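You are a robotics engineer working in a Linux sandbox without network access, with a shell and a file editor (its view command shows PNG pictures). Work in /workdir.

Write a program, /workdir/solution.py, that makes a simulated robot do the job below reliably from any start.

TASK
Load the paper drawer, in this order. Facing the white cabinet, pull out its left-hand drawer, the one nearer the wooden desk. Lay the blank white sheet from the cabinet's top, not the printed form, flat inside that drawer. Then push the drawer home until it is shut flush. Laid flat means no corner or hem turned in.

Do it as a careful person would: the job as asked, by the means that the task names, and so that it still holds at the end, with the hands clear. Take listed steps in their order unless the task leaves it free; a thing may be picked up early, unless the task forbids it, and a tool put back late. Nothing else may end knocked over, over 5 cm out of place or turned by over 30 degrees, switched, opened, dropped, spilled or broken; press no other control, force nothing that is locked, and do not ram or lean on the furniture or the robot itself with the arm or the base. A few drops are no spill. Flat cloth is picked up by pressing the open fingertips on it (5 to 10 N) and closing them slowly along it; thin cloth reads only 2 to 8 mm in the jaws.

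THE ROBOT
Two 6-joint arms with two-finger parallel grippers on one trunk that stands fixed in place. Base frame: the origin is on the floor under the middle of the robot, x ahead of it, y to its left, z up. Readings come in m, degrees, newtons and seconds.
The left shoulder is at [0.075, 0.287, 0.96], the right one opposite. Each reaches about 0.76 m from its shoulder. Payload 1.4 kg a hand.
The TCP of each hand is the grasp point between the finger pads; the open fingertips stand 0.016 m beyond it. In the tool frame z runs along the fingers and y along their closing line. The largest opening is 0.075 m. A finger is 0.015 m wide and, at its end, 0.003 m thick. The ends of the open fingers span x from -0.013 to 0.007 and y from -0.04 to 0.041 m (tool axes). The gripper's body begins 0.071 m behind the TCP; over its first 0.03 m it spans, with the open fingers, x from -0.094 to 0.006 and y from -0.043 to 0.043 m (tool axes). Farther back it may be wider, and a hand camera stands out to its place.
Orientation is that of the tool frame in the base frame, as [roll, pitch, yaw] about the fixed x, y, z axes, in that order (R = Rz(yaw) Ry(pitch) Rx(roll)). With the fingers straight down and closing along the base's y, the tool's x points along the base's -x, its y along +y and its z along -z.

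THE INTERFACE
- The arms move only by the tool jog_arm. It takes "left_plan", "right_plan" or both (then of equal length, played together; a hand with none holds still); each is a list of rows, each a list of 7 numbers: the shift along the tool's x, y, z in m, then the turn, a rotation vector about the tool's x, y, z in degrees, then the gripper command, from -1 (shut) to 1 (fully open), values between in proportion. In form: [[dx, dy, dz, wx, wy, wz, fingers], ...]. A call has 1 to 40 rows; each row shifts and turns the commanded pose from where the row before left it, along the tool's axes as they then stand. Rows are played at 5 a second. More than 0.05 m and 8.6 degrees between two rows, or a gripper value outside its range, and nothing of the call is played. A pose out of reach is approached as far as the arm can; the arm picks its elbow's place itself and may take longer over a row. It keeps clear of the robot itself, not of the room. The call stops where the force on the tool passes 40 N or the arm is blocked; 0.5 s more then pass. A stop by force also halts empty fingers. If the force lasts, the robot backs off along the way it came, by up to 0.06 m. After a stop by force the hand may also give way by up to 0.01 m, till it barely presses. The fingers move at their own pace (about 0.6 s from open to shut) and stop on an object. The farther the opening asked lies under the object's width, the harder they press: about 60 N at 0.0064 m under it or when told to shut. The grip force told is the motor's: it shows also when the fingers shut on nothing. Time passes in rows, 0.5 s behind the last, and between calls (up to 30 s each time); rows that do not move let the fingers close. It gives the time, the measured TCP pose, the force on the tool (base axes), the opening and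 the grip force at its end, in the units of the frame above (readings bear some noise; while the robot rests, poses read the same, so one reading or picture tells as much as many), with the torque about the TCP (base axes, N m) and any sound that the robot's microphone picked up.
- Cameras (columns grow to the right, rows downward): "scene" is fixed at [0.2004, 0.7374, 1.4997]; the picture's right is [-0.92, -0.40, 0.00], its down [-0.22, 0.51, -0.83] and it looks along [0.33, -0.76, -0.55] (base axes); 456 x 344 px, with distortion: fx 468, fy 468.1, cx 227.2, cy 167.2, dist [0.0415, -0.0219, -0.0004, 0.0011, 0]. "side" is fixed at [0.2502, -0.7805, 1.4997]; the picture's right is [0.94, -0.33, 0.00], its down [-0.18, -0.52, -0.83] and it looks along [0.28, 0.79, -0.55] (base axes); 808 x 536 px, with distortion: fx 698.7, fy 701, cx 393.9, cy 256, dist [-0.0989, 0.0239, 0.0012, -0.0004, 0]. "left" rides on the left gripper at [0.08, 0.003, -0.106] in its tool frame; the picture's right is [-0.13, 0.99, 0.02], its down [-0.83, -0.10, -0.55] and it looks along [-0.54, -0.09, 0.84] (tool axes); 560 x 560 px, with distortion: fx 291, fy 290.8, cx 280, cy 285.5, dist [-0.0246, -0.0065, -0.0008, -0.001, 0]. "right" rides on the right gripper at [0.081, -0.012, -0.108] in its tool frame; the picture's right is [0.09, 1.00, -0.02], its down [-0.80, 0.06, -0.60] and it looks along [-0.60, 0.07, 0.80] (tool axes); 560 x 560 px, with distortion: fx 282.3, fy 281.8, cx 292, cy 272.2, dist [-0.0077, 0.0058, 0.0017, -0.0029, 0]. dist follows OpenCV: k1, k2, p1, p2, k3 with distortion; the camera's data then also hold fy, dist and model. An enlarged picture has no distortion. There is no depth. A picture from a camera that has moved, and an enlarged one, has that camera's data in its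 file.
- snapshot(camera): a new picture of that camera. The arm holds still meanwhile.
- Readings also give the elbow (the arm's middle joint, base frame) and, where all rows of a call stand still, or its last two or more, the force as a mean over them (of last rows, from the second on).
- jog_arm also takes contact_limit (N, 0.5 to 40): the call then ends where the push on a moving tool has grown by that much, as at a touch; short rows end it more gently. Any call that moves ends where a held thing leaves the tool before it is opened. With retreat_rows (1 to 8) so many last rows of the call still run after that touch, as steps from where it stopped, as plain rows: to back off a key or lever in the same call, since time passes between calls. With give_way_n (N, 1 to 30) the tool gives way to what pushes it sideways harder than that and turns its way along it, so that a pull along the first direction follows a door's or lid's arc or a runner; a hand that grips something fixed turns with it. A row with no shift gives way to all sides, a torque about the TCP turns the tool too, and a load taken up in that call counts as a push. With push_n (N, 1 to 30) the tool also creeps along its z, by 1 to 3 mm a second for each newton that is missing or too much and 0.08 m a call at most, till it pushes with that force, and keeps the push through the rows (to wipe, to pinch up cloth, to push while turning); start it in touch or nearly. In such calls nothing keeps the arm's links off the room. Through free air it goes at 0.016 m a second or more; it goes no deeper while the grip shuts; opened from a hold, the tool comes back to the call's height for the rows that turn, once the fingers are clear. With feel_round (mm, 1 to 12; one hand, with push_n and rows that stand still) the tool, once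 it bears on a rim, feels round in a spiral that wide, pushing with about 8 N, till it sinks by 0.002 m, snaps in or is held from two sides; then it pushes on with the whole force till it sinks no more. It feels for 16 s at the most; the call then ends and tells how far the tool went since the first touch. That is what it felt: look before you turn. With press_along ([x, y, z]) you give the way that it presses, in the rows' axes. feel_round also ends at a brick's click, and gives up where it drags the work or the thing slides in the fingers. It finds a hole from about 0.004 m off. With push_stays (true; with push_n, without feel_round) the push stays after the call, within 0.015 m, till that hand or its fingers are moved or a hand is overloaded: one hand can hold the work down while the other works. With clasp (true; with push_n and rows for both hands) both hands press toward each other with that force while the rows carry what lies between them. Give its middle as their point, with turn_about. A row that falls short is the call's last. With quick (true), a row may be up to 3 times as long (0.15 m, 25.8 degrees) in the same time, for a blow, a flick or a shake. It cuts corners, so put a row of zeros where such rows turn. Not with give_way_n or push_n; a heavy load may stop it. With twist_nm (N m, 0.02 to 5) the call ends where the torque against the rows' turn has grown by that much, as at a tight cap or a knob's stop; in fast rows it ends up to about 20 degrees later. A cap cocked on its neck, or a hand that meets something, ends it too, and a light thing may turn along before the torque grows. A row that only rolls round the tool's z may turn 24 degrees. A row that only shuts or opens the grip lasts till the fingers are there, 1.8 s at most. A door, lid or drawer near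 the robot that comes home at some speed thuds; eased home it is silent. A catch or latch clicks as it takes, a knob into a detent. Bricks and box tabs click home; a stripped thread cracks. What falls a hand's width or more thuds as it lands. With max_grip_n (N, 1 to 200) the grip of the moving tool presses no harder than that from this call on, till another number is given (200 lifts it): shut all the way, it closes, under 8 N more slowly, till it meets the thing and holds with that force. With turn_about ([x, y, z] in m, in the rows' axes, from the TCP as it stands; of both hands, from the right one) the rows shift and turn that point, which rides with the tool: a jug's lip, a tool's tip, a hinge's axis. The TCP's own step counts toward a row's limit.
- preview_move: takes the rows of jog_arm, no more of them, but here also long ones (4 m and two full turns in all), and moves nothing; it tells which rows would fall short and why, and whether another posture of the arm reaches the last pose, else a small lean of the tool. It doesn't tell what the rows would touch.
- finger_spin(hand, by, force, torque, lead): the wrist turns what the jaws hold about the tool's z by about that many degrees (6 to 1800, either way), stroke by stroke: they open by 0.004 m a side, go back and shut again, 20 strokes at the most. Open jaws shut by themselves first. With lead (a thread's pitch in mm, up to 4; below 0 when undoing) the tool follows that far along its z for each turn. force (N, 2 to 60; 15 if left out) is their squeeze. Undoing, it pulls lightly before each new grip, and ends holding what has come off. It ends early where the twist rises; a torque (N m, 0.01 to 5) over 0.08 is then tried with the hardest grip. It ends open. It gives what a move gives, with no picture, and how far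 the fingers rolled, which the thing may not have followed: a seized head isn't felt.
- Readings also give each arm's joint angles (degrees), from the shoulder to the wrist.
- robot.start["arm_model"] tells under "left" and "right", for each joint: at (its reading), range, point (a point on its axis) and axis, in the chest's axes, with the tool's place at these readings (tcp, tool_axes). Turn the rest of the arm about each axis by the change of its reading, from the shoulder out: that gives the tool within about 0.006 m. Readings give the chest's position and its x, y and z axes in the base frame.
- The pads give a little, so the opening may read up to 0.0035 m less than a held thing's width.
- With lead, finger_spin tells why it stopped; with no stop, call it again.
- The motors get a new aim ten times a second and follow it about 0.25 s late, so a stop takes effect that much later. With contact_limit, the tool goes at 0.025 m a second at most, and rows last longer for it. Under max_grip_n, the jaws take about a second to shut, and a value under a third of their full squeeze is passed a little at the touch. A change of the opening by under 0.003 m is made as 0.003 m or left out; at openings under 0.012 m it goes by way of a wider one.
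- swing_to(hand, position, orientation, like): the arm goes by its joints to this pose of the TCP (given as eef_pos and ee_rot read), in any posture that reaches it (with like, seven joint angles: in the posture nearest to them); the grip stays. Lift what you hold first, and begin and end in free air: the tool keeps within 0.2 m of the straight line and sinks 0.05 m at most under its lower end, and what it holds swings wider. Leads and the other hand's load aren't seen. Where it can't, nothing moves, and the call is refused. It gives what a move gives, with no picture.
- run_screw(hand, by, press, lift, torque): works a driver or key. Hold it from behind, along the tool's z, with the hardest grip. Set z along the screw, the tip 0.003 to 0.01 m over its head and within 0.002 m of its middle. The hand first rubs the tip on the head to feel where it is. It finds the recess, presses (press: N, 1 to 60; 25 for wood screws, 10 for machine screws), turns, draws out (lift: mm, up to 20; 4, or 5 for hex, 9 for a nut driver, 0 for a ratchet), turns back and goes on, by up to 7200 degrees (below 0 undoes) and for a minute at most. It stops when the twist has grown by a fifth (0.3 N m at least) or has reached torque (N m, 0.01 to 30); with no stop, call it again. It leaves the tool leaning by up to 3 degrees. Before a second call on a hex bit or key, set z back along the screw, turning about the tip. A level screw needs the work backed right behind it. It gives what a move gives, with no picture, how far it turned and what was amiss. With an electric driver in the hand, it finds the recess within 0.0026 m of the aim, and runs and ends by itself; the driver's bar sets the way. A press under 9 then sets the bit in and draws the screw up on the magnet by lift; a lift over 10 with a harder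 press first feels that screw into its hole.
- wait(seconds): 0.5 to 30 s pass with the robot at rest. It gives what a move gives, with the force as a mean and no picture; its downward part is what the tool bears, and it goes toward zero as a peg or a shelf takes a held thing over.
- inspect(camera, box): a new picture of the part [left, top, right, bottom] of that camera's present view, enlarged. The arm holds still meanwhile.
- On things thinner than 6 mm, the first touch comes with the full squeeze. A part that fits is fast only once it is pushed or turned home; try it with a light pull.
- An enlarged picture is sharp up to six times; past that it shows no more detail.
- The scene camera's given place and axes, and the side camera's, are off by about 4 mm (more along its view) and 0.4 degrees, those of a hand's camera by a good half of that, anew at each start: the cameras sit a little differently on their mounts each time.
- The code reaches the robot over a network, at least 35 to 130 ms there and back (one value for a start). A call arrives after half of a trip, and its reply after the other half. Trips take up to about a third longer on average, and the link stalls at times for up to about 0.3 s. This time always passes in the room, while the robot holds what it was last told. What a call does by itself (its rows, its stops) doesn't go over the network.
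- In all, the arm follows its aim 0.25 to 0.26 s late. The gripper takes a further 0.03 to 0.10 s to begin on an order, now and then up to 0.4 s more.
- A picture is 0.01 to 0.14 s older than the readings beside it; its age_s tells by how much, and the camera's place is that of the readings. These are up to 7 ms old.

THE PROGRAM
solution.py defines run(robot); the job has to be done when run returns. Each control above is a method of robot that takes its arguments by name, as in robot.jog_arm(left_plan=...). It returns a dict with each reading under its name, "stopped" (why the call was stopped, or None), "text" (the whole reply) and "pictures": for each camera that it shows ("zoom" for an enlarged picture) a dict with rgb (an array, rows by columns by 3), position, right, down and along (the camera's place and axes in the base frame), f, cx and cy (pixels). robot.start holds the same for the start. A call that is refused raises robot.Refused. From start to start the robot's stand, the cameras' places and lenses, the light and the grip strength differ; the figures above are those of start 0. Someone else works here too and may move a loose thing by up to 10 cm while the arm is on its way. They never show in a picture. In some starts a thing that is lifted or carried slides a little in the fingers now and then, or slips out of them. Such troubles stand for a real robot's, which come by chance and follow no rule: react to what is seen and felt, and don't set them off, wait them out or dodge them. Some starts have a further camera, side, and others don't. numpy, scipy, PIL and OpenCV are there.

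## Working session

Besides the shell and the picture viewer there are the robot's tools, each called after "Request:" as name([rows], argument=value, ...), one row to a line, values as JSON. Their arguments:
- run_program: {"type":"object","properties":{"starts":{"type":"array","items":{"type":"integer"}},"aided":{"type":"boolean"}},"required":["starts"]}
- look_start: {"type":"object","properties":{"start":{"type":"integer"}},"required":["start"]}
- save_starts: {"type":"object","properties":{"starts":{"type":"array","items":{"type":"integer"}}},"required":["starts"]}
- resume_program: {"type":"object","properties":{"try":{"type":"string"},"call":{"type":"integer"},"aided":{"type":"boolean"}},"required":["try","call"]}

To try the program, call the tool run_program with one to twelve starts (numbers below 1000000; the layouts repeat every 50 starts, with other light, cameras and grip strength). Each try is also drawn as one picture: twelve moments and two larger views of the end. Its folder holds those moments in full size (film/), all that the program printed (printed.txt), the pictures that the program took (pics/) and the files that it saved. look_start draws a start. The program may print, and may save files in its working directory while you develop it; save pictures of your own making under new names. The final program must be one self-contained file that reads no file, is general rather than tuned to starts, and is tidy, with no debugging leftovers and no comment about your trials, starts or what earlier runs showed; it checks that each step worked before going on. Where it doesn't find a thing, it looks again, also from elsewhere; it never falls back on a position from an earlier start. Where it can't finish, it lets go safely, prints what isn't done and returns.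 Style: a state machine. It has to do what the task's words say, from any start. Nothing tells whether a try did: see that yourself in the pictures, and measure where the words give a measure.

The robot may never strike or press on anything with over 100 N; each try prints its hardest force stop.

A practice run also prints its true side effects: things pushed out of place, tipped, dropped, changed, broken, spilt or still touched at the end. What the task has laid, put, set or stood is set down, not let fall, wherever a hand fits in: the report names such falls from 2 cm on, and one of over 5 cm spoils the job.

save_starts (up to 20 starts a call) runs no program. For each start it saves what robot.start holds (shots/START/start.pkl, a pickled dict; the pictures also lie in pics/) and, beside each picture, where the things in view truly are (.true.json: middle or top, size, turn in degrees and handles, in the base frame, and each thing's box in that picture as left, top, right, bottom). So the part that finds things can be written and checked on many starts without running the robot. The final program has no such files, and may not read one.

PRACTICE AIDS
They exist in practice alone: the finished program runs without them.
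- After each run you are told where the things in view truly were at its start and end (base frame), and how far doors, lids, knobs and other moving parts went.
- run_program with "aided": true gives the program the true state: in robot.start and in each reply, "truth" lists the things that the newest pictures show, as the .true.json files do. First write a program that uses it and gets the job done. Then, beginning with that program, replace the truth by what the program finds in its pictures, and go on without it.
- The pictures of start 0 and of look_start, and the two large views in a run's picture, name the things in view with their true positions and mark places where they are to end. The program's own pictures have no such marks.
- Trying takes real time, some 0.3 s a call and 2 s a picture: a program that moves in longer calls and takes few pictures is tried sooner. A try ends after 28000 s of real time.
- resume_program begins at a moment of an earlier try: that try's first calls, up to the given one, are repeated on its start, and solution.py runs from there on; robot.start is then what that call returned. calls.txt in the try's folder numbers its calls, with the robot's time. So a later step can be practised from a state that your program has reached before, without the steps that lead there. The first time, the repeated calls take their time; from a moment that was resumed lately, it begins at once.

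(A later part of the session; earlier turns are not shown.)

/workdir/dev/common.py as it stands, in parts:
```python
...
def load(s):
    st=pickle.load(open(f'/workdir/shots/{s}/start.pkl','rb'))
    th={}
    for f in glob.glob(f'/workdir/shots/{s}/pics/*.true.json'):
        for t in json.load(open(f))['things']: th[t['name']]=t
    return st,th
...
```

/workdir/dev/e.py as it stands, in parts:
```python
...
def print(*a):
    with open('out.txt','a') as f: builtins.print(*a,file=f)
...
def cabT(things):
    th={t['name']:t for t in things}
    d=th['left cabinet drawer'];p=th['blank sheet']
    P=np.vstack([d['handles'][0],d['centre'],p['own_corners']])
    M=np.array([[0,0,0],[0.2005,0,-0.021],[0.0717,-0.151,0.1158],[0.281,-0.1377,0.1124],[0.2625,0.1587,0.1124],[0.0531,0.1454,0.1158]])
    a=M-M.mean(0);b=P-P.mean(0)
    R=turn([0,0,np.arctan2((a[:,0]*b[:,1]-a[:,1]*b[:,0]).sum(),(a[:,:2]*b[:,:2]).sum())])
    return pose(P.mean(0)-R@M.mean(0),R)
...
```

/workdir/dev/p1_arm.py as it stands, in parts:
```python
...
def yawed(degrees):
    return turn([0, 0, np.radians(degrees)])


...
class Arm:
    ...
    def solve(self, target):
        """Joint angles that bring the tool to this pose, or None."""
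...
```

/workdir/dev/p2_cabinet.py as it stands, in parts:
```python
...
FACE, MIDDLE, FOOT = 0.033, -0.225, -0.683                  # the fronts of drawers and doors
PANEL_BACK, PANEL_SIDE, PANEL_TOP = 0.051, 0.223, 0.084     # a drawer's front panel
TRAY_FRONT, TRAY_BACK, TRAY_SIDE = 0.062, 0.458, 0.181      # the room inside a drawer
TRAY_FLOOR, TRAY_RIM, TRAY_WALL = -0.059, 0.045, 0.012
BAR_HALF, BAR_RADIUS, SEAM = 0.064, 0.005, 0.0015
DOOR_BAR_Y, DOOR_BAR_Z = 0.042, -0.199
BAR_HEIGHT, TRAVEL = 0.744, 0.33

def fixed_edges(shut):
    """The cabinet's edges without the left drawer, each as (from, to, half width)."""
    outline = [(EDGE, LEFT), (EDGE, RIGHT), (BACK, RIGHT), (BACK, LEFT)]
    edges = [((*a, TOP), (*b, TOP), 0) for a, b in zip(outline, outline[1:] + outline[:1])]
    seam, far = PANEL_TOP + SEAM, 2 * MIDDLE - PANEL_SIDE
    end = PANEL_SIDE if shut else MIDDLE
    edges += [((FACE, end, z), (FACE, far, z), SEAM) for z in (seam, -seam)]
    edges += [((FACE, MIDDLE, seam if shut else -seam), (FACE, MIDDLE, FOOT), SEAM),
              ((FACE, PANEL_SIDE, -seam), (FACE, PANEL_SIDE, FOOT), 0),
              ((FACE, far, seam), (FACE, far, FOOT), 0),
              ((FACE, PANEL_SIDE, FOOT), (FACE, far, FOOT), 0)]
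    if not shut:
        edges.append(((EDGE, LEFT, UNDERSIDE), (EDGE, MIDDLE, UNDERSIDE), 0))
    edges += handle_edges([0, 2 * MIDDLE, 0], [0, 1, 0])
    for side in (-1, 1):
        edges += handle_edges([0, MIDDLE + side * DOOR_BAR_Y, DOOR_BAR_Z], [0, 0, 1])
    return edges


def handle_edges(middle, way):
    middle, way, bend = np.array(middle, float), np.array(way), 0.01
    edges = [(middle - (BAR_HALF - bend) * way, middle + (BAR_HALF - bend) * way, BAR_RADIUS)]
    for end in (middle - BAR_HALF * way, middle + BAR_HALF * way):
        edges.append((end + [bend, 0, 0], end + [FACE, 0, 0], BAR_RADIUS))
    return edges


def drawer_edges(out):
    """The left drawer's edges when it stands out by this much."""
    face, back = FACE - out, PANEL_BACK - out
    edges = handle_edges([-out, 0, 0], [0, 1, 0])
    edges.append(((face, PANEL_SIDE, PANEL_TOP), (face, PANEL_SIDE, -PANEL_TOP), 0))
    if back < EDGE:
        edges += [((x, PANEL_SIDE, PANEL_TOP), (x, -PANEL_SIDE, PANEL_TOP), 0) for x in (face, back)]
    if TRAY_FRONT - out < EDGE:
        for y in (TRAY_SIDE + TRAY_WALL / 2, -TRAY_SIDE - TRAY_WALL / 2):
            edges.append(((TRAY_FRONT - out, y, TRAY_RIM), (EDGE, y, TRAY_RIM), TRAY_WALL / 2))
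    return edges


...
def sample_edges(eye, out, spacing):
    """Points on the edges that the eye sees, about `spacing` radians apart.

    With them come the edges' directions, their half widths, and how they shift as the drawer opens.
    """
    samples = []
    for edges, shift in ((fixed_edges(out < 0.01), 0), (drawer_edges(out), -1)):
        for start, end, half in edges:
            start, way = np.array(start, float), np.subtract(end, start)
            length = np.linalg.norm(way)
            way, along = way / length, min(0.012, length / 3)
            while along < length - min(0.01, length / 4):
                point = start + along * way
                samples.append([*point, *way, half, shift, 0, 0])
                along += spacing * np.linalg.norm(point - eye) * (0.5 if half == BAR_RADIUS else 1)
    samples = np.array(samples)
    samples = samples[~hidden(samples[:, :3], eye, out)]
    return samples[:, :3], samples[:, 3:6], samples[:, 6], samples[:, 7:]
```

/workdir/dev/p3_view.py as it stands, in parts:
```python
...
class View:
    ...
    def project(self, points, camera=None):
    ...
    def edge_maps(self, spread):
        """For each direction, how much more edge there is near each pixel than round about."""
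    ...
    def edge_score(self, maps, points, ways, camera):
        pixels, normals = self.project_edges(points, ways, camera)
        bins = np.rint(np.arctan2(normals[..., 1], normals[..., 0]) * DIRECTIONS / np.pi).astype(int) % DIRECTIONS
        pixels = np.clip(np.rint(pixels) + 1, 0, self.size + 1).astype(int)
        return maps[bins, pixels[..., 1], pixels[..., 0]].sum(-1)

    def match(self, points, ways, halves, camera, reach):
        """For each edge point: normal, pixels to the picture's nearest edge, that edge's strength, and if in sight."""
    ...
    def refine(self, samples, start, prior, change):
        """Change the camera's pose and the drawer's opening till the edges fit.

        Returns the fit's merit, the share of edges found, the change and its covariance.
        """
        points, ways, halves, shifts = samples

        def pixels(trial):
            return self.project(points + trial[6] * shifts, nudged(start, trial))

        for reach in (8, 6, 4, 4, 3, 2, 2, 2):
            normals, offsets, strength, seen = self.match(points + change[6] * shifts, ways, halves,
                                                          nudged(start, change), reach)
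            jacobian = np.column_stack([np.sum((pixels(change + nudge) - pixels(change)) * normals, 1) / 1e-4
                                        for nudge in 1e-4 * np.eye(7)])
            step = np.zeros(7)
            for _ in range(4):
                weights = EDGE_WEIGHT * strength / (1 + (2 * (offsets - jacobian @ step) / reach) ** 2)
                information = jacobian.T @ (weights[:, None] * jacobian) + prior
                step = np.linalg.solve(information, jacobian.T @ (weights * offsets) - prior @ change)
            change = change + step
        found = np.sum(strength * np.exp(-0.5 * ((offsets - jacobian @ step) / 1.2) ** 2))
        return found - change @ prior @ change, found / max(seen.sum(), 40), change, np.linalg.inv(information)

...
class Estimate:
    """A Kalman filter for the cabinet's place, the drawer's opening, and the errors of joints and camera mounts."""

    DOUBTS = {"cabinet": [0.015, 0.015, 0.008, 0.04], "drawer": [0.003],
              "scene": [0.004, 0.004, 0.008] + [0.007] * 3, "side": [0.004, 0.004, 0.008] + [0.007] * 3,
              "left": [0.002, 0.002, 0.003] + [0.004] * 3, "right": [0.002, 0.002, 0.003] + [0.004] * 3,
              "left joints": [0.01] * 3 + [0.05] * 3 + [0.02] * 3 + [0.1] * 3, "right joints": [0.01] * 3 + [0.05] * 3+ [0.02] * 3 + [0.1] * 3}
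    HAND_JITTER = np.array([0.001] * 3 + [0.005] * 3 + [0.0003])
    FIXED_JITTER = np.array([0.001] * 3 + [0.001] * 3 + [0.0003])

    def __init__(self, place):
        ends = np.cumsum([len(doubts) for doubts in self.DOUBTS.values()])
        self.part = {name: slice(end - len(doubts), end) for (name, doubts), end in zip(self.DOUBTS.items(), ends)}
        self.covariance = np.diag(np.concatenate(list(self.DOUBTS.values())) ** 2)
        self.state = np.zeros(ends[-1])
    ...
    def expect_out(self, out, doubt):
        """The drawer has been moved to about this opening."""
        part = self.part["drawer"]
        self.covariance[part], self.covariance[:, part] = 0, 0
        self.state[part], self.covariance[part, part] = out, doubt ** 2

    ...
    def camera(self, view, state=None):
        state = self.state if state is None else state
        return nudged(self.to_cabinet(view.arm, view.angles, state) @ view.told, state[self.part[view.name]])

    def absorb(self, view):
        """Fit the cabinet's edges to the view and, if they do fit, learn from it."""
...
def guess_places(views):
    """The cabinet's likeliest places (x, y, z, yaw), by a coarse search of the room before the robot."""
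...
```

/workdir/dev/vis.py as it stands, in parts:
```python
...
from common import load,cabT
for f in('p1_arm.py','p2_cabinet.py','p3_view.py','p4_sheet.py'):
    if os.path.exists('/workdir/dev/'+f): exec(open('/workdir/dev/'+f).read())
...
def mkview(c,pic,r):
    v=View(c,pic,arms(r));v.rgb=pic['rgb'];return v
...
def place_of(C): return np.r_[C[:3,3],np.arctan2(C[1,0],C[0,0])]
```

View /workdir/dev/m1.png

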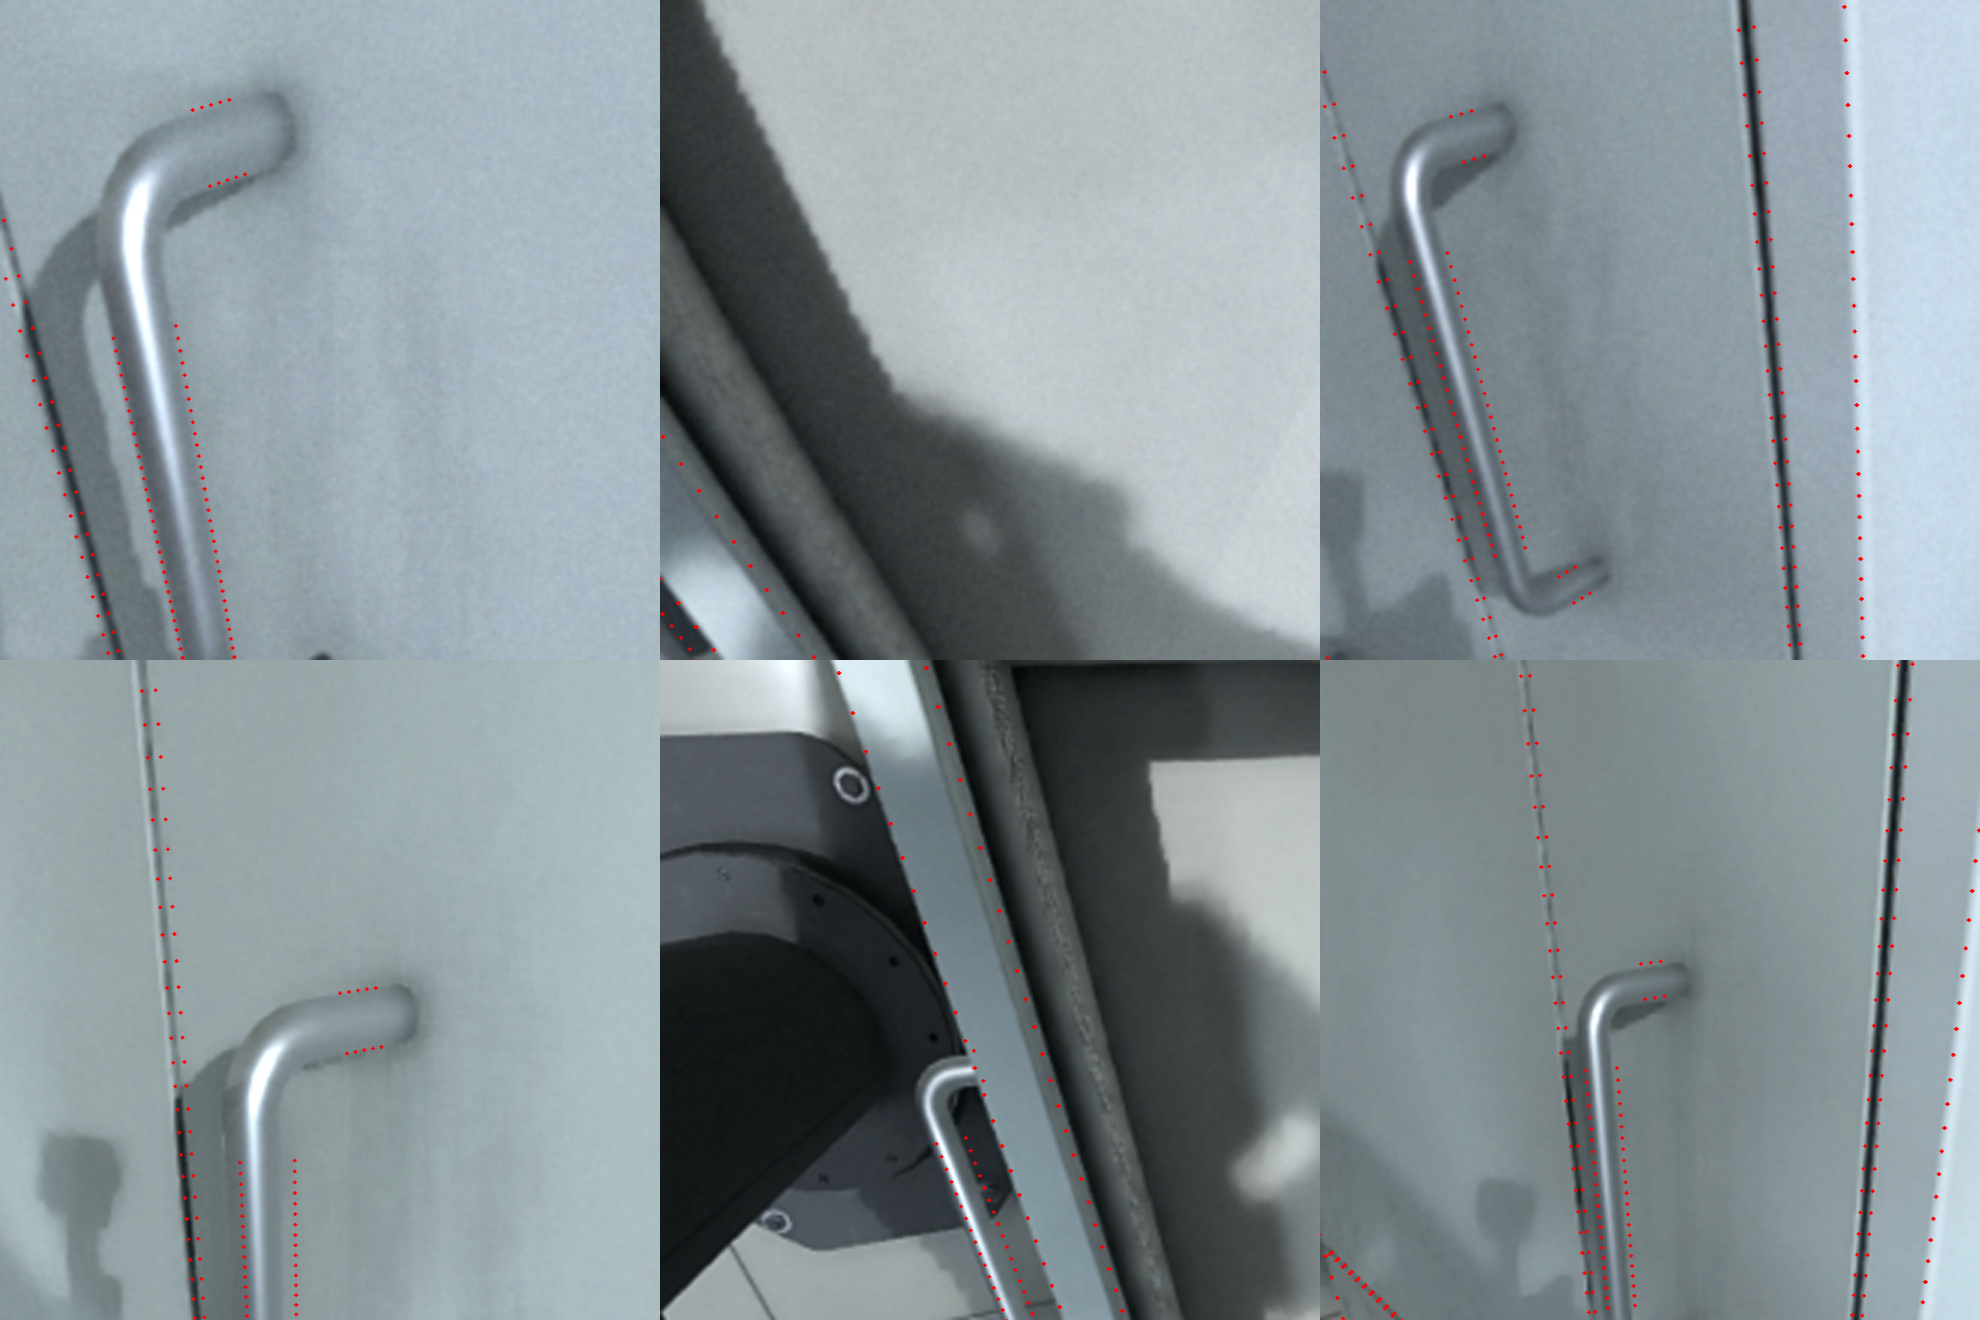

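```bash
cd /workdir/dev; python3 - <<'E'
s=open('p2_cabinet.py').read()
s=s.replace("BAR_HALF, BAR_RADIUS, SEAM = 0.064, 0.005, 0.0015","BAR_HALF, GLEAM, SEAM = 0.064, 0.0025, 0.0015               # half a bar's length, its gleam's width, a seam's width")
s=s.replace("""way, BAR_RADIUS)]""","way, GLEAM)]").replace("[FACE, 0, 0], BAR_RADIUS))","[FACE, 0, 0], 2 * GLEAM))").replace("half == BAR_RADIUS","half > SEAM")
open('p2_cabinet.py','w').write(s)
s=open('p3_view.py').read()
s=s.replace('''"left joints": [0.01] * 3 + [0.05] * 3 + [0.02] * 3 + [0.1] * 3, "right joints": [0.01] * 3 + [0.05] * 3+ [0.02] * 3 + [0.1] * 3}''','''"left joints": JOINT_DOUBTS, "right joints": JOINT_DOUBTS}''')
s=s.replace('''    DOUBTS = {"cab''','''    JOINT_DOUBTS = [0.01] * 3 + [0.05] * 3 + [0.012] * 3 + [0.04] * 3       # offsets, then sag for each m of lever
    DOUBTS = {"cab''')
open('p3_view.py','w').write(s)
E
cat > t8.py <<'E'
from vis import *
import vis,collections
A=collections.defaultdict(list)
fe,de=vis.fixed_edges,vis.drawer_edges
for d in sorted(glob.glob('/workdir/runs/01[34]_*')):
    if d[-10:] in('013_start6','013_start9'): continue
    C,log=pickle.load(open(f'{d}/log.pkl','rb'))
    E=Estimate(place_of(C));E.covariance[:4,:4]*=1e-3
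    for lab,c,pic,r,T in log:
        if lab in('start','hang','low','pinch','grip','overz','over','front'): continue
        out=max(0,T['left cabinet drawer']['now']);E.expect_out(out,0.0001)
        v=mkview(c,pic,r)
        if not E.absorb(v): continue
        for sh,edges in((0,fe(out<.01)),(1,de(out))):
            for e in edges:
                vis.fixed_edges=lambda s:[e];vis.drawer_edges=lambda o:[]
                try: P,W,H,_=sample_edges(v.camera[:3,3],out,7/v.focal[0])
                except Exception: continue
                if not len(P): continue
                n,o,s,seen=v.match(P,W,H,v.camera,3)
                J=np.column_stack([((v.project(P+1e-4*k)-v.project(P))*n).sum(1)/1e-4 for k in np.eye(3)])
                key=(sh,tuple((np.array(e[0])+[sh*out,0,0]).round(3).tolist()),tuple(W[0].round().tolist()))
                A[key].append(np.c_[J,o,s][seen])
        vis.fixed_edges,vis.drawer_edges=fe,de
for k,a in A.items():
    a=np.vstack(a);J,o,s=a[:,:3],a[:,3],a[:,4];x=np.zeros(3)
    if not len(a): continue
    for i in range(20):
        w=s/(1+((o-J@x)/.8)**2);x=np.linalg.solve(J.T@(w[:,None]*J)+np.eye(3)*1e5,J.T@(w*o))
    print(k,len(a),(x*1000).round(1),'inl %.2f -> %.2f'%(np.mean(s*(abs(o)<1)),np.mean(s*(abs(o-J@x)<1))))
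E
time python3 t8.py
```

```text
(0, (0.031, 0.226, 0.111), (0.0, -1.0, 0.0)) 7467 [-0.2 -0.1 -0.1] inl 0.82 -> 0.83
(0, (0.031, -0.676, 0.111), (1.0, 0.0, 0.0)) 1395 [0.  0.8 0.3] inl 0.82 -> 0.85
(0, (0.582, -0.676, 0.111), (0.0, 1.0, 0.0)) 3031 [-0.5 -0.   0.1] inl 0.90 -> 0.94
(0, (0.582, 0.226, 0.111), (-1.0, 0.0, 0.0)) 3134 [-0.  -0.  -0.3] inl 0.96 -> 0.98
(0, (0.033, 0.223, 0.086), (0.0, -1.0, 0.0)) 2685 [ 0.2  0.  -0.1] inl 0.78 -> 0.81
(0, (0.033, 0.223, -0.086), (0.0, -1.0, 0.0)) 2329 [-0.6 -0.   2.4] inl 0.53 -> 0.65
(0, (0.033, -0.225, 0.086), (0.0, 0.0, -1.0)) 1810 [ 0.1 -0.2 -0. ] inl 0.63 -> 0.65
(0, (0.033, 0.223, -0.086), (0.0, 0.0, -1.0)) 976 [ 0.4  0.6 -0. ] inl 0.81 -> 0.88
(0, (0.033, -0.673, 0.086), (0.0, 0.0, -1.0)) 913 [ 0.2 -0.3  0. ] inl 0.75 -> 0.76
(0, (0.033, 0.223, -0.683), (0.0, -1.0, 0.0)) 1502 [-0.3  0.   1.2] inl 0.65 -> 0.66
(0, (0.0, -0.504, 0.0), (0.0, 1.0, 0.0)) 437 [ 0.9 -0.  -0.6] inl 0.58 -> 0.71
(0, (0.01, -0.514, 0.0), (1.0, 0.0, 0.0)) 57 [ 0.  -0.7 -0.8] inl 0.81 -> 0.84
(0, (0.01, -0.386, 0.0), (1.0, 0.0, 0.0)) 80 [ 0.   0.2 -0.3] inl 0.55 -> 0.69
(0, (0.0, -0.267, -0.253), (0.0, 0.0, 1.0)) 386 [-1.3  0.1  0. ] inl 0.65 -> 0.75
(0, (0.01, -0.267, -0.263), (1.0, 0.0, 0.0)) 63 [-0.   0.2 -0. ] inl 0.79 -> 0.81
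(0, (0.01, -0.267, -0.135), (1.0, 0.0, 0.0)) 54 [-0.   0.9  3.4] inl 0.27 -> 0.59
(0, (0.0, -0.183, -0.253), (0.0, 0.0, 1.0)) 624 [-1.1 -1.  -0. ] inl 0.45 -> 0.57
(0, (0.01, -0.183, -0.263), (1.0, 0.0, 0.0)) 93 [-0.  -0.6 -0.3] inl 0.79 -> 0.82
(0, (0.01, -0.183, -0.135), (1.0, 0.0, 0.0)) 95 [-0.  -0.7 -0. ] inl 0.34 -> 0.42
(1, (0.0, -0.054, 0.0), (0.0, 1.0, 0.0)) 2014 [ 0.1  0.  -0.5] inl 0.68 -> 0.76
(1, (0.01, -0.064, 0.0), (1.0, 0.0, 0.0)) 185 [-0.  -0.7 -1.3] inl 0.63 -> 0.73
(1, (0.01, 0.064, 0.0), (1.0, 0.0, 0.0)) 244 [-0.  -0.2 -1.1] inl 0.65 -> 0.72
(1, (0.033, 0.223, 0.084), (0.0, 0.0, -1.0)) 629 [0.4 0.8 0. ] inl 0.75 -> 0.80
(0, (0.033, -0.225, 0.086), (0.0, -1.0, 0.0)) 642 [-0.3  0.   0.1] inl 0.50 -> 0.54
(0, (0.033, -0.225, -0.086), (0.0, -1.0, 0.0)) 557 [-0.4  0.   2.1] inl 0.44 -> 0.54
(0, (0.031, 0.226, 0.087), (0.0, -1.0, 0.0)) 3593 [ 0.4 -0.   0.1] inl 0.82 -> 0.87
(1, (0.033, 0.223, 0.084), (0.0, -1.0, 0.0)) 2519 [-0.1  0.  -0.3] inl 0.83 -> 0.86
(1, (0.051, 0.223, 0.084), (0.0, -1.0, 0.0)) 2714 [-0.4 -0.1 -2.6] inl 0.41 -> 0.51
(1, (0.062, 0.187, 0.045), (1.0, 0.0, 0.0)) 2430 [-0.   0.6  0.9] inl 0.50 -> 0.64
(1, (0.062, -0.187, 0.045), (1.0, 0.0, 0.0)) 2349 [-0.  -0.6  0.7] inl 0.47 -> 0.67
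(0, (0.033, -0.225, -0.086), (0.0, 0.0, -1.0)) 70 [0.7 0.1 0. ] inl 0.87 -> 0.90
real	1m24.374s
user	1m18.420s
sys	0m6.940s
```

```bash
cd /workdir/dev; python3 - <<'E'
s=open('p2_cabinet.py').read()
s=s.replace("PANEL_BACK, PANEL_SIDE, PANEL_TOP = 0.051, 0.223, 0.084     # a drawer's front panel","PANEL_BACK, PANEL_SIDE = 0.052, 0.2235                      # a drawer's front panel\nPANEL_TOP, PANEL_BOTTOM = 0.084, -0.082")
s=s.replace("TRAY_FLOOR, TRAY_RIM, TRAY_WALL = -0.059, 0.045, 0.012","TRAY_FLOOR, TRAY_RIM, TRAY_WALL = -0.059, 0.046, 0.012")
s=s.replace("seam, far = PANEL_TOP + SEAM, 2 * MIDDLE - PANEL_SIDE","upper, lower, far = PANEL_TOP + SEAM, PANEL_BOTTOM - SEAM, 2 * MIDDLE - PANEL_SIDE")
a,b=s.index('def fixed_edges'),s.index('def handle_edges')
s=s[:a]+s[a:b].replace('-seam','lower').replace('seam','upper')+s[b:]
s=s.replace('-PANEL_TOP','PANEL_BOTTOM')
open('p2_cabinet.py','w').write(s)
s=open('p3_view.py').read()
s=s.replace("return found - change @ prior","return 0.3 * found - change @ prior")
open('p3_view.py','w').write(s)
E
cat > t9.py <<'E'
from vis import *
for d in sorted(glob.glob('/workdir/shots/*'),key=lambda d:int(d.split('/')[-1]))[int(sys.argv[1])::2]:
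    s=int(d.split('/')[-1]);st,th=load(s);R,p,yaw=cabT(th);tp=np.r_[p,yaw]
    views=[mkview(c,st['pictures'][c],st) for c in('scene','side') if c in st['pictures']]
    t=time.time();G=guess_places(views);t1=time.time()-t;res=[]
    for g in G:
        E=Estimate(g)
        for v in views[::-1]: E.absorb(v)
        res.append((sum(v.support for v in views)/len(views),E))
    i=int(np.argmax([r[0] for r in res]));e=res[i][1].state[:4]-tp
    ok=[k for k,g in enumerate(G) if np.linalg.norm((g-tp)[:2])<.03 and abs(g[3]-tp[3])<.08]
    print(s,len(views),'good guesses',ok,'best',i,np.array([r[0] for r in res]).round(2),(e[:3]*1000).round(),np.degrees(e[3]).round(1),'%.1f %.1fs'%(t1,time.time()-t))
E
export OMP_NUM_THREADS=1; python3 t9.py 0 > a.txt & python3 t9.py 1 > b.txt; wait; cat a.txt b.txt | sort -n
```

```text
0 2 good guesses [0] best 0 [0.79 0.79 0.79 0.78 0.74] [ 1. -0.  1.] -0.1 2.4 7.9s
1 2 good guesses [0, 1] best 0 [0.67 0.66 0.65 0.37 0.39] [-2. -0.  9.] 0.0 2.1 7.5s
2 2 good guesses [0] best 0 [0.8  0.8  0.8  0.77 0.58] [3. 0. 2.] 0.0 1.6 5.1s
3 2 good guesses [0, 1] best 1 [0.74 0.74 0.73 0.72 0.73] [-0.  2.  0.] 0.0 1.8 6.4s
4 2 good guesses [0] best 2 [0.77 0.77 0.77 0.72 0.77] [ 2. -6.  0.] -0.1 2.0 7.5s
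5 2 good guesses [0, 1] best 0 [0.73 0.73 0.73 0.69 0.73] [1. 2. 2.] -0.0 1.8 6.6s
6 2 good guesses [0, 1] best 0 [0.85 0.85 0.85 0.51 0.5 ] [ 3. -4. -1.] -0.0 2.1 7.2s
7 2 good guesses [0] best 0 [0.8  0.8  0.8  0.55 0.49] [ 2. -1. -3.] 0.1 2.0 7.5s
8 2 good guesses [0, 3] best 3 [0.7  0.7  0.69 0.7  0.68] [ 4. -0.  4.] 0.2 1.7 5.9s
9 2 good guesses [0, 1, 4] best 4 [0.84 0.84 0.83 0.83 0.84] [-6. -4. -3.] -0.2 1.7 6.3s
10 2 good guesses [0] best 0 [0.72 0.7  0.71 0.68 0.71] [ 4. -1.  6.] 0.1 1.8 7.5s
11 2 good guesses [0, 1] best 0 [0.79 0.79 0.79 0.79 0.53] [-2. -2.  3.] -0.2 2.0 7.3s
12 2 good guesses [0, 2] best 0 [0.75 0.74 0.74 0.7  0.42] [-1.  4.  3.] 0.0 2.0 7.6s
13 2 good guesses [0, 1] best 0 [0.77 0.77 0.76 0.77 0.75] [0. 6. 1.] -0.0 2.1 7.3s
14 2 good guesses [0, 1] best 1 [0.65 0.65 0.64 0.37 0.64] [ 1. -4. -6.] -0.0 1.9 6.6s
15 2 good guesses [0, 3] best 1 [0.75 0.75 0.74 0.75 0.37] [ 5.  5. -3.] -0.0 2.0 7.2s
16 2 good guesses [0, 1] best 2 [0.74 0.74 0.74 0.74 0.68] [-6. -6. -3.] -0.2 1.7 6.5s
17 2 good guesses [0, 3] best 3 [0.76 0.76 0.62 0.77 0.5 ] [ 1. -4.  5.] 0.2 1.9 7.5s
18 2 good guesses [0, 1, 4] best 0 [0.71 0.7  0.7  0.68 0.7 ] [ 6. -2.  0.] 0.1 1.6 5.6s
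19 2 good guesses [0] best 0 [0.71 0.6  0.52 0.49 0.5 ] [-1.  1.  7.] 0.0 1.9 7.5s
20 2 good guesses [0, 1] best 0 [0.75 0.75 0.75 0.71 0.71] [-4.  2. -2.] 0.1 1.9 7.6s
21 2 good guesses [0] best 0 [0.71 0.71 0.71 0.68 0.52] [ 2. -3. -3.] 0.1 1.9 7.1s
22 2 good guesses [0] best 0 [0.82 0.82 0.82 0.77 0.67] [ 5. -0. -3.] -0.2 2.1 7.2s
23 2 good guesses [0, 2] best 0 [0.76 0.75 0.76 0.69 0.63] [ 3.  1. -2.] -0.0 1.8 6.8s
24 2 good guesses [0, 1] best 0 [0.79 0.79 0.78 0.53 0.48] [3. 4. 2.] 0.0 2.0 7.1s
25 2 good guesses [0, 1] best 2 [0.89 0.88 0.89 0.89 0.88] [-3. -3. -1.] 0.1 1.8 6.4s
26 2 good guesses [0] best 0 [0.72 0.71 0.72 0.71 0.38] [2. 0. 4.] -0.2 1.9 6.9s
27 2 good guesses [0] best 3 [0.78 0.78 0.78 0.78 0.77] [ 1. -5. -3.] 0.1 2.2 7.3s
28 2 good guesses [0, 2] best 0 [0.77 0.76 0.76 0.76 0.76] [0. 1. 5.] -0.1 1.9 6.7s
29 2 good guesses [0] best 1 [0.82 0.82 0.8  0.8  0.79] [-3.  4.  1.] -0.1 2.0 6.0s
30 2 good guesses [0, 1] best 0 [0.7 0.7 0.7 0.7 0.7] [2. 4. 3.] -0.0 1.7 5.8s
31 2 good guesses [0] best 0 [0.81 0.81 0.81 0.81 0.76] [ 1. -0.  1.] -0.2 2.0 7.2s
32 2 good guesses [0, 3] best 2 [0.85 0.85 0.85 0.84 0.84] [ 2.  5. -3.] -0.1 2.0 7.5s
33 2 good guesses [0] best 0 [0.73 0.72 0.71 0.35 0.46] [-1. -2.  8.] -0.0 2.2 8.1s
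34 2 good guesses [0, 2] best 2 [0.74 0.73 0.74 0.43 0.68] [1. 1. 1.] 0.0 2.2 8.1s
35 2 good guesses [0, 1] best 1 [0.71 0.71 0.71 0.67 0.71] [4. 4. 1.] 0.2 1.9 7.0s
36 2 good guesses [0, 2] best 2 [0.74 0.74 0.74 0.69 0.74] [ 2. -4.  1.] 0.1 2.1 7.5s
37 2 good guesses [0] best 0 [0.75 0.75 0.74 0.51 0.74] [ 5. -0. -2.] -0.1 1.9 7.0s
38 2 good guesses [0, 1] best 1 [0.71 0.72 0.69 0.62 0.39] [-1. -3.  4.] -0.2 2.0 7.5s
39 2 good guesses [0, 1, 3] best 3 [0.78 0.78 0.77 0.78 0.76] [-3.  6.  7.] -0.0 2.0 7.0s
40 2 good guesses [0, 4] best 0 [0.78 0.78 0.78 0.78 0.78] [4. 2. 4.] -0.0 2.2 7.6s
41 2 good guesses [0, 3] best 0 [0.83 0.82 0.79 0.82 0.66] [-2.  2.  4.] 0.2 1.8 7.1s
42 2 good guesses [0, 1] best 3 [0.71 0.71 0.67 0.71 0.7 ] [ 0. -7. -4.] 0.1 2.1 7.7s
43 2 good guesses [0, 2] best 0 [0.84 0.84 0.84 0.82 0.56] [-1.  2.  4.] 0.2 1.9 6.5s
44 2 good guesses [0] best 0 [0.76 0.75 0.76 0.73 0.73] [ 1.  1. -2.] -0.2 1.9 6.4s
45 2 good guesses [0, 1] best 0 [0.85 0.85 0.85 0.84 0.84] [ 1. -3. -4.] 0.2 2.2 8.1s
46 2 good guesses [0] best 0 [0.74 0.74 0.74 0.74 0.74] [ 5. -2. -4.] 0.2 2.2 7.8s
47 2 good guesses [0, 2] best 2 [0.82 0.81 0.83 0.58 0.8 ] [-5.  4. -4.] -0.2 2.1 7.3s
48 2 good guesses [0, 2, 4] best 0 [0.8  0.8  0.8  0.78 0.8 ] [ 3.  6. -1.] 0.1 2.1 7.9s
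49 2 good guesses [0, 1] best 0 [0.86 0.86 0.85 0.75 0.86] [ 0.  0. -4.] 0.0 2.2 7.7s
56 2 good guesses [0, 1] best 4 [0.79 0.79 0.79 0.52 0.79] [ 0.  7. -1.] -0.1 2.1 7.7s
58 2 good guesses [0] best 2 [0.77 0.77 0.78 0.77 0.78] [ 5.  1. -1.] 0.0 2.1 7.3s
59 2 good guesses [0, 3] best 3 [0.84 0.83 0.84 0.84 0.84] [ 3.  3. -3.] -0.1 1.9 6.7s
66 2 good guesses [0] best 0 [0.7  0.7  0.69 0.69 0.7 ] [-4. -5.  1.] -0.0 1.9 6.6s
82 2 good guesses [0, 1, 4] best 4 [0.67 0.67 0.67 0.67 0.68] [ 0. -1.  6.] 0.0 2.0 7.8s
106 2 good guesses [0, 1] best 1 [0.83 0.83 0.81 0.79 0.55] [3. 1. 1.] 0.1 1.8 6.2s
108 2 good guesses [0] best 1 [0.78 0.78 0.78 0.77 0.75] [1. 4. 2.] -0.1 2.0 7.1s
109 2 good guesses [0] best 0 [0.87 0.87 0.86 0.87 0.86] [-1. -4. -4.] 0.1 1.5 5.9s
116 2 good guesses [0, 1, 2] best 1 [0.72 0.73 0.72 0.73 0.72] [ 1.  0. -2.] -0.0 2.1 7.0s
132 2 good guesses [0, 2] best 0 [0.8 0.8 0.8 0.8 0.8] [ 1. -0.  0.] 0.0 2.1 7.5s
```

```bash
cd /workdir/dev; sed -i "s/for c in('scene','side') if/for c in('scene',) if/" t9.py; export OMP_NUM_THREADS=1; python3 t9.py 0 > a.txt & python3 t9.py 1 > b.txt; wait; cat a.txt b.txt | sort -n | sed 's/good guesses//' | awk '{$NF="";$(NF-1)="";print}'
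```

```text
0 1 [0] best 0 [0.73 0.73 0.73 0.71 0.73] [-0. -2. -0.] -0.4  
1 1 [0, 2] best 0 [0.62 0.6 0.62 0.47 0.61] [-1. 1. 11.] 0.2  
2 1 [0] best 0 [0.88 0.62 0.83 0.64 0.84] [-1. -1. 1.] -0.0  
3 1 [0, 4] best 4 [0.65 0.62 0.54 0.5 0.65] [-4. 0. -1.] -0.2  
4 1 [0] best 0 [0.77 0.77 0.77 0.54 0.43] [ 7. -0. -1.] 0.2  
5 1 [0] best 0 [0.74 0.43 0.73 0.41 0.53] [ 4. -6. 5.] -0.1  
6 1 [4] best 4 [0.53 0.55 0.52 0.54 0.85] [ 1. -6. -2.] 0.1  
7 1 [0] best 0 [0.72 0.71 0.72 0.49 0.36] [10. -0. -3.] 0.2  
8 1 [0] best 0 [0.72 0.72 0.71 0.48 0.45] [ 5. -7. 3.] 0.1  
9 1 [0] best 0 [0.72 0.48 0.49 0.48 0.38] [-8. -7. -5.] -0.4  
10 1 [0] best 0 [0.66 0.65 0.66 0.65 0.65] [7. 3. 9.] 0.3  
11 1 [0, 2] best 2 [0.73 0.72 0.73 0.7 0.44] [ -1. -13. 3.] -0.1  
12 1 [0] best 0 [0.71 0.71 0.7 0.7 0.7 ] [-1. 7. 4.] 0.0  
13 1 [0, 2] best 2 [0.71 0.65 0.72 0.7 0.7 ] [0. 4. 2.] 0.0  
14 1 [] best 4 [0.54 0.54 0.45 0.69 0.73] [-69. 77. -8.] -23.4  
15 1 [2] best 2 [0.5 0.51 0.75 0.5 0.27] [ 1. -2. -4.] -0.3  
16 1 [0, 2] best 0 [0.86 0.86 0.86 0.86 0.85] [-8. -4. -3.] -0.6  
17 1 [0, 3] best 3 [0.73 0.72 0.59 0.73 0.72] [ 1. -4. 3.] 0.1  
18 1 [0, 1] best 0 [0.7 0.7 0.7 0.64 0.39] [ 8. -5. 0.] 0.1  
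19 1 [0] best 0 [0.68 0.49 0.47 0.47 0.46] [2. 4. 9.] -0.0  
20 1 [0] best 0 [0.69 0.68 0.68 0.4 0.48] [-10. 3. -1.] -0.3  
21 1 [0] best 0 [0.66 0.65 0.65 0.64 0.56] [-2. -2. -7.] -0.4  
22 1 [0, 1] best 1 [0.76 0.77 0.75 0.76 0.57] [11. 4. -4.] -0.0  
23 1 [0, 1, 4] best 0 [0.73 0.72 0.72 0.63 0.73] [10. 5. -4.] 0.2  
24 1 [0] best 0 [0.71 0.7 0.69 0.42 0.67] [8. 2. 3.] 0.3  
25 1 [0] best 0 [0.93 0.4 0.47 0.47 0.46] [-6. 9. -5.] 0.6  
26 1 [0] best 0 [0.63 0.63 0.6 0.62 0.61] [3. 2. 6.] 0.3  
27 1 [0] best 0 [0.78 0.74 0.45 0.43 0.46] [-2. -2. -3.] 0.3  
28 1 [0, 2] best 2 [0.71 0.69 0.72 0.31 0.28] [-2. 2. 9.] 0.1  
29 1 [0] best 0 [0.81 0.8 0.8 0.59 0.77] [-0. -0. -4.] -0.6  
30 1 [0] best 2 [0.63 0.63 0.63 0.41 0.63] [-5. 7. 5.] -0.4  
31 1 [] best 2 [0.67 0.65 0.68 0.68 0.47] [ 19. 225. 4.] -29.8  
32 1 [0] best 0 [0.8 0.79 0.78 0.77 0.78] [3. 3. 2.] -0.1  
33 1 [0] best 3 [0.73 0.72 0.46 0.74 0.73] [2. 2. 9.] 0.6  
34 1 [0, 3] best 3 [0.64 0.39 0.61 0.65 0.35] [10. 1. 0.] 0.4  
35 1 [] best 0 [0.56 0.56 0.55 0.35 0.56] [ -4. 221. 2.] -6.4  
36 1 [4] best 4 [0.68 0.69 0.7 0.71 0.76] [3. 2. 3.] 0.0  
37 1 [0] best 2 [0.66 0.65 0.66 0.48 0.58] [ 8. 10. -1.] -0.2  
38 1 [0, 1, 3] best 1 [0.66 0.66 0.64 0.66 0.65] [ 9. -5. 2.] -0.2  
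39 1 [0, 1] best 0 [0.71 0.68 0.7 0.67 0.38] [4. 8. 9.] 0.2  
40 1 [1] best 1 [0.57 0.76 0.58 0.57 0.59] [7. 2. 7.] -0.5  
41 1 [0, 2] best 0 [0.83 0.81 0.79 0.5 0.47] [-2. 1. 5.] 0.2  
42 1 [] best 2 [0.42 0.43 0.52 0.47 0.44] [ 23. 265. -8.] -16.3  
43 1 [0, 1] best 1 [0.71 0.72 0.63 0.45 0.45] [-5. -1. 6.] -0.0  
44 1 [0] best 0 [0.73 0.72 0.7 0.5 0.49] [ 2. 0. -2.] -0.4  
45 1 [] best 3 [0.56 0.65 0.58 0.69 0.43] [ -8. 183. -0.] -12.7  
46 1 [] best 4 [0.41 0.44 0.45 0.47 0.49] [ 14. 226. -7.] -27.4  
47 1 [1, 3] best 3 [0.68 0.69 0.68 0.69 0.6 ] [-1. 1. -7.] 0.1  
48 1 [4] best 4 [0.59 0.59 0.42 0.61 0.82] [-0. 8. -1.] 0.3  
49 1 [0, 1, 3, 4] best 0 [0.79 0.79 0.75 0.78 0.79] [ 1. -13. -9.] -0.3  
56 1 [0] best 0 [0.84 0.45 0.51 0.83 0.52] [-1. 7. -3.] 0.1  
58 1 [0] best 0 [0.65 0.61 0.47 0.39 0.41] [5. 4. 5.] -0.2  
59 1 [0] best 1 [0.74 0.74 0.69 0.5 0.56] [13. 10. -2.] -0.3  
66 1 [0] best 0 [0.62 0.44 0.39 0.45 0.41] [-9. -8. -2.] -0.0  
82 1 [0, 1] best 3 [0.7 0.7 0.62 0.7 0.67] [1. 5. 7.] 0.5  
106 1 [0] best 0 [0.77 0.59 0.58 0.57 0.57] [ 1. 19. -3.] -0.0  
108 1 [0] best 0 [0.87 0.86 0.87 0.52 0.51] [1. 5. 2.] 0.3  
109 1 [] best 0 [0.86 0.54 0.82 0.54 0.54] [ 7. -8. -5.] 0.4  
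116 1 [0, 3] best 0 [0.8 0.78 0.76 0.79 0.79] [-1. -1. -3.] 0.2  
132 1 [] best 0 [0.68 0.36 0.64 0.28 0.66] [12. -3. 3.] 0.1  
```

```bash
cd /workdir/dev; sed -i 's/"cabinet": \[0.015, 0.015, 0.008, 0.04\]/"cabinet": [0.025, 0.025, 0.008, 0.06]/' p3_view.py; cat > t10.py <<'E'
from vis import *
for d in sorted(glob.glob('/workdir/runs/01[34]_*')):
    if d[-10:] in('013_start6','013_start9'): continue
    C,log=pickle.load(open(f'{d}/log.pkl','rb'));tp=place_of(C)
    views=[mkview(c,pic,r) for lab,c,pic,r,T in log if lab=='survey' and c!='side']
    for v in views:
        G=guess_places([v]);o=[]
        for g in G[:2]:
            E=Estimate(g)
            for w in [v]+[w for w in views if w is not v]: E.absorb(w)
            e=E.state[:4]-tp;o.append(f"{((g-tp)*[1e3,1e3,1e3,57]).round()} {np.array([w.support for w in views]).round(2)} {(e*[1e3,1e3,1e3,57]).round()}")
        print(d[-7:],v.name[0],' | '.join(o))
E
time python3 t10.py
```

```text
_start1 r [ 77. 301.   7. -35.] [0.51 0.36 0.2 ] [ 83. 319.   7. -35.] | [29. 13.  7. -2.] [0.88 0.92 0.52] [-0. -3. -1. -1.]
_start1 l [ -83. -163.    7.   33.] [0.25 0.42 0.36] [ -83. -163.    7.   33.] | [ -51. -211.    7.   35.] [0.19 0.31 0.35] [ -51. -211.    7.   35.]
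_start1 s [-3. -3.  7.  0.] [0.88 0.87 0.55] [-3. -3. -0. -0.] | [ -3. -35.   7.   0.] [0.88 0.87 0.55] [-3. -4. -0. -0.]
start17 r [ 57. 281.   8. -36.] [0.52 0.26 0.33] [ 58. 294.   8. -35.] | [41. 25.  8. -1.] [0.88 0.82 0.7 ] [ 2. -3. -2. -0.]
start17 l [-23.  41.   8.  -6.] [0.88 0.82 0.7 ] [-2. -4. -2. -0.] | [  9.  41.   8. -13.] [0.75 0.63 0.55] [-2. 22.  3. -2.]
start17 s [-7.  9.  8.  2.] [0.88 0.82 0.71] [ 0. -3. -1. -0.] | [-7. 41.  8.  2.] [0.88 0.82 0.71] [ 1. -2. -2. -0.]
start13 r [-5. 12.  8.  3.] [0.91 0.78 0.72] [ 2.  2. -1.  0.] | [ 27. 300.   8. -32.] [0.36 0.22 0.31] [ 27. 300.   8. -32.]
start13 l [27. 12.  8.  0.] [0.9  0.78 0.72] [ 3.  2. -1.  0.] | [ 11. -20.   8.   3.] [0.9  0.78 0.72] [ 2.  1. -1.  0.]
start13 s [-5. 28.  8.  0.] [0.9  0.78 0.72] [ 2.  3. -1.  0.] | [-5. 60.  8.  0.] [0.89 0.78 0.71] [ 2.  4. -1.  0.]
_start2 r [ 8. -1.  0. -2.] [0.93 0.63 0.85] [ 3. -2. -1. -0.] | [ 24. 239.   0. -37.] [0.41 0.21 0.3 ] [ 24. 239.   0. -37.]
_start2 l [ 8. -1.  0. -2.] [0.92 0.64 0.85] [ 2. -1. -1. -0.] | [ 40.  -1.   0. -10.] [0.89 0.64 0.76] [ 3.  4. -1. -0.]
_start2 s [-8. -1.  0.  0.] [0.93 0.64 0.85] [ 2. -2. -1.  0.] | [ 8. 31.  0. -2.] [0.92 0.64 0.76] [ 3. -0. -1. -0.]
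start31 r [31. 46.  2. -4.] [0.91 0.89 0.83] [ 6.  3. -1. -1.] | [47. 78.  2. -6.] [0.74 0.67 0.55] [17. 49. -0. -2.]
start31 l [-17.  30.   2.   1.] [0.93 0.89 0.84] [ 5. -0.  0. -0.] | [-113.  -82.    2.   38.] [0.21 0.42 0.21] [-113.  -82.    2.   38.]
start31 s [-129.  270.    2.  -21.] [0.19 0.28 0.53] [-130.  276.    3.  -21.] | [ 63. 270.   2. -31.] [0.25 0.23 0.6 ] [ 74. 257.   0. -29.]
start32 r [177. 406.   4.  -9.] [0.56 0.24 0.33] [168. 432.   5.  -7.] | [ 33. 278.   4.  -9.] [0.4  0.29 0.42] [ 33. 278.   4.  -9.]
start32 l [177. 262.   4.  90.] [0.35 0.44 0.  ] [177. 262.   4.  90.] | [129. 198.   4.  90.] [0.32 0.51 0.71] [118. 174.   4.  91.]
start32 s [1. 6. 4. 1.] [0.87 0.96 0.78] [5. 0. 0. 0.] | [33.  6.  4. -7.] [0.87 0.96 0.78] [8. 4. 1. 0.]
start44 r [ 5. -1. -7.  2.] [0.81 0.88 0.67] [-0. -0. -3.  0.] | [ 53. 271.  -7. -28.] [0.38 0.32 0.32] [ 53. 271.  -7. -28.]
start44 l [37. -1. -7. -1.] [0.79 0.89 0.68] [ 1.  3. -3.  0.] | [197. -17.  -7.  -1.] [0.3  0.63 0.19] [171. -17. -13.   0.]
start44 s [ 21. -17.  -7.   2.] [0.81 0.85 0.68] [ 1. -1. -2. -0.] | [-11. -33.  -7.   7.] [0.81 0.87 0.69] [-1.  1. -2.  0.]
_start6 r [ 12. 268.  -2. -41.] [0.55 0.24 0.34] [ 20. 294.  -1. -42.] | [60. 28. -2. -2.] [0.94 0.8  0.81] [-4.  2. -4.  0.]
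_start6 l [44. 12. -2. -2.] [0.94 0.8  0.81] [-4.  2. -3.  0.] | [ 44. -84.  -2.   1.] [0.94 0.79 0.81] [-5. -5. -3.  0.]
_start6 s [ -4. 252.  -2.  -7.] [0.49 0.36 0.56] [-12. 242.  -4.  -8.] | [ -4. 220.  -2.  -7.] [0.49 0.38 0.56] [-13. 231.  -2.  -8.]
_start7 r [-14. -78.  -7.   6.] [0.93 0.9  0.77] [-4. -1. -2. -0.] | [  2. -46.  -7.   3.] [0.94 0.9  0.77] [-2.  0. -2.  0.]
_start7 l [34.  2. -7.  1.] [0.94 0.89 0.77] [ 0.  2. -3.  0.] | [210.  34.  -7.  -2.] [0.59 0.37 0.23] [169.  26. -10.  -2.]
_start7 s [18.  2. -7.  1.] [0.94 0.89 0.76] [ 1.  2. -3.  0.] | [ 34. -30.  -7.   1.] [0.93 0.89 0.75] [ 2.  0. -3.  0.]
_start9 r [-23. -10.  -7.  -1.] [0.78 0.92 0.73] [ 1. -8. -4. -0.] | [ 73. 310.  -7.  -6.] [0.48 0.36 0.39] [ 73. 310.  -7.  -6.]
_start9 l [-7.  6. -7.  2.] [0.78 0.92 0.73] [ 2. -6. -3.  0.] | [-23.   6.  -7.   9.] [0.78 0.87 0.73] [-0. -6. -3.  0.]
_start9 s [ -7. -10.  -7.  -1.] [0.77 0.92 0.74] [ 0. -8. -4. -0.] | [-215. -186.   -7.    7.] [0.55 0.46 0.47] [-193. -155.   -5.    6.]
real	2m0.294s
user	1m54.700s
sys	0m5.573s
```

```bash
cd /workdir/dev; cat > t11.py <<'E'
from vis import *
def scores(view,spread):
    m=view.edge_maps(spread*view.focal[0])
    places = np.mgrid[0.38:0.78:0.016, -0.3:0.3:0.016, BAR_HEIGHT:BAR_HEIGHT:1j].reshape(3, -1).T
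    cs,ss=[],[]
    for yaw in np.arange(-60, 60.1, 2.5):
        R=yawed(yaw);P,W,_,_=sample_edges((view.told[:3, 3] - places.mean(0)) @ R, 0, 0.04)
        ss.append(view.edge_score(m,P@R.T+places[:,None],W@R.T,view.told));cs.append(np.column_stack([places, np.full(len(places), np.radians(yaw))]))
    return np.vstack(cs),np.concatenate(ss)
for d in sorted(glob.glob('/workdir/runs/01[34]_*')):
    if d[-10:] in('013_start6','013_start9'): continue
    C,log=pickle.load(open(f'{d}/log.pkl','rb'));tp=place_of(C)
    views=[mkview(c,pic,r) for lab,c,pic,r,T in log if lab=='survey' and c!='side']
    o=[]
    for sp in(.014,.025,.04):
        S=[scores(v,sp if v.arm else .014) for v in views];c=S[0][0]
        s=sum(x[1]/x[1].std() for x in S);near=(np.linalg.norm((c-tp)[:,:2],axis=1)<.06)&(abs(c-tp)[:,3]<.12);far=(np.linalg.norm((c-tp)[:,:2],axis=1)>.1)|(abs(c-tp)[:,3]>.25)
        o.append('%.1f/%.1f '%(s[near].max(),s[far].max())+' '.join('%.2f'%(x[1][near].max()/x[1][far].max()) for x in S))
    print(d[-7:],' | '.join(o))
E
time python3 t11.py
```

```text
_start1 15.2/13.1 0.91 0.52 1.70 | 12.7/8.9 1.37 0.81 1.70 | 15.3/9.1 1.34 0.89 1.70
start17 11.8/12.4 0.92 1.35 1.82 | 12.8/9.6 1.37 1.41 1.82 | 16.3/10.8 1.12 1.44 1.82
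start13 31.3/14.8 1.43 1.98 1.57 | 28.6/15.8 1.86 1.87 1.57 | 26.4/15.6 1.88 1.67 1.57
_start2 38.4/20.4 1.48 1.82 1.20 | 34.1/19.8 1.80 1.74 1.20 | 30.3/18.2 1.61 1.78 1.20
start31 19.1/17.1 1.21 1.68 0.83 | 21.0/16.6 1.09 1.61 0.83 | 21.0/16.0 1.09 1.46 0.83
start32 19.9/14.6 0.80 0.87 1.58 | 21.7/12.0 1.24 0.91 1.58 | 21.2/12.6 1.17 0.84 1.58
start44 24.6/13.2 1.10 1.02 1.26 | 23.6/12.8 1.31 1.53 1.26 | 23.2/13.8 1.61 1.64 1.26
_start6 17.4/13.1 0.96 1.48 0.88 | 19.8/12.6 1.18 1.54 0.88 | 19.6/12.2 1.08 1.46 0.88
_start7 17.5/12.7 1.21 1.33 1.69 | 20.8/12.9 1.39 1.41 1.69 | 23.0/12.8 1.40 1.72 1.69
_start9 23.4/13.4 1.10 1.46 1.44 | 25.3/15.0 1.52 1.43 1.44 | 25.3/14.9 1.41 1.12 1.44
real	2m3.950s
user	1m58.621s
sys	0m5.494s
```

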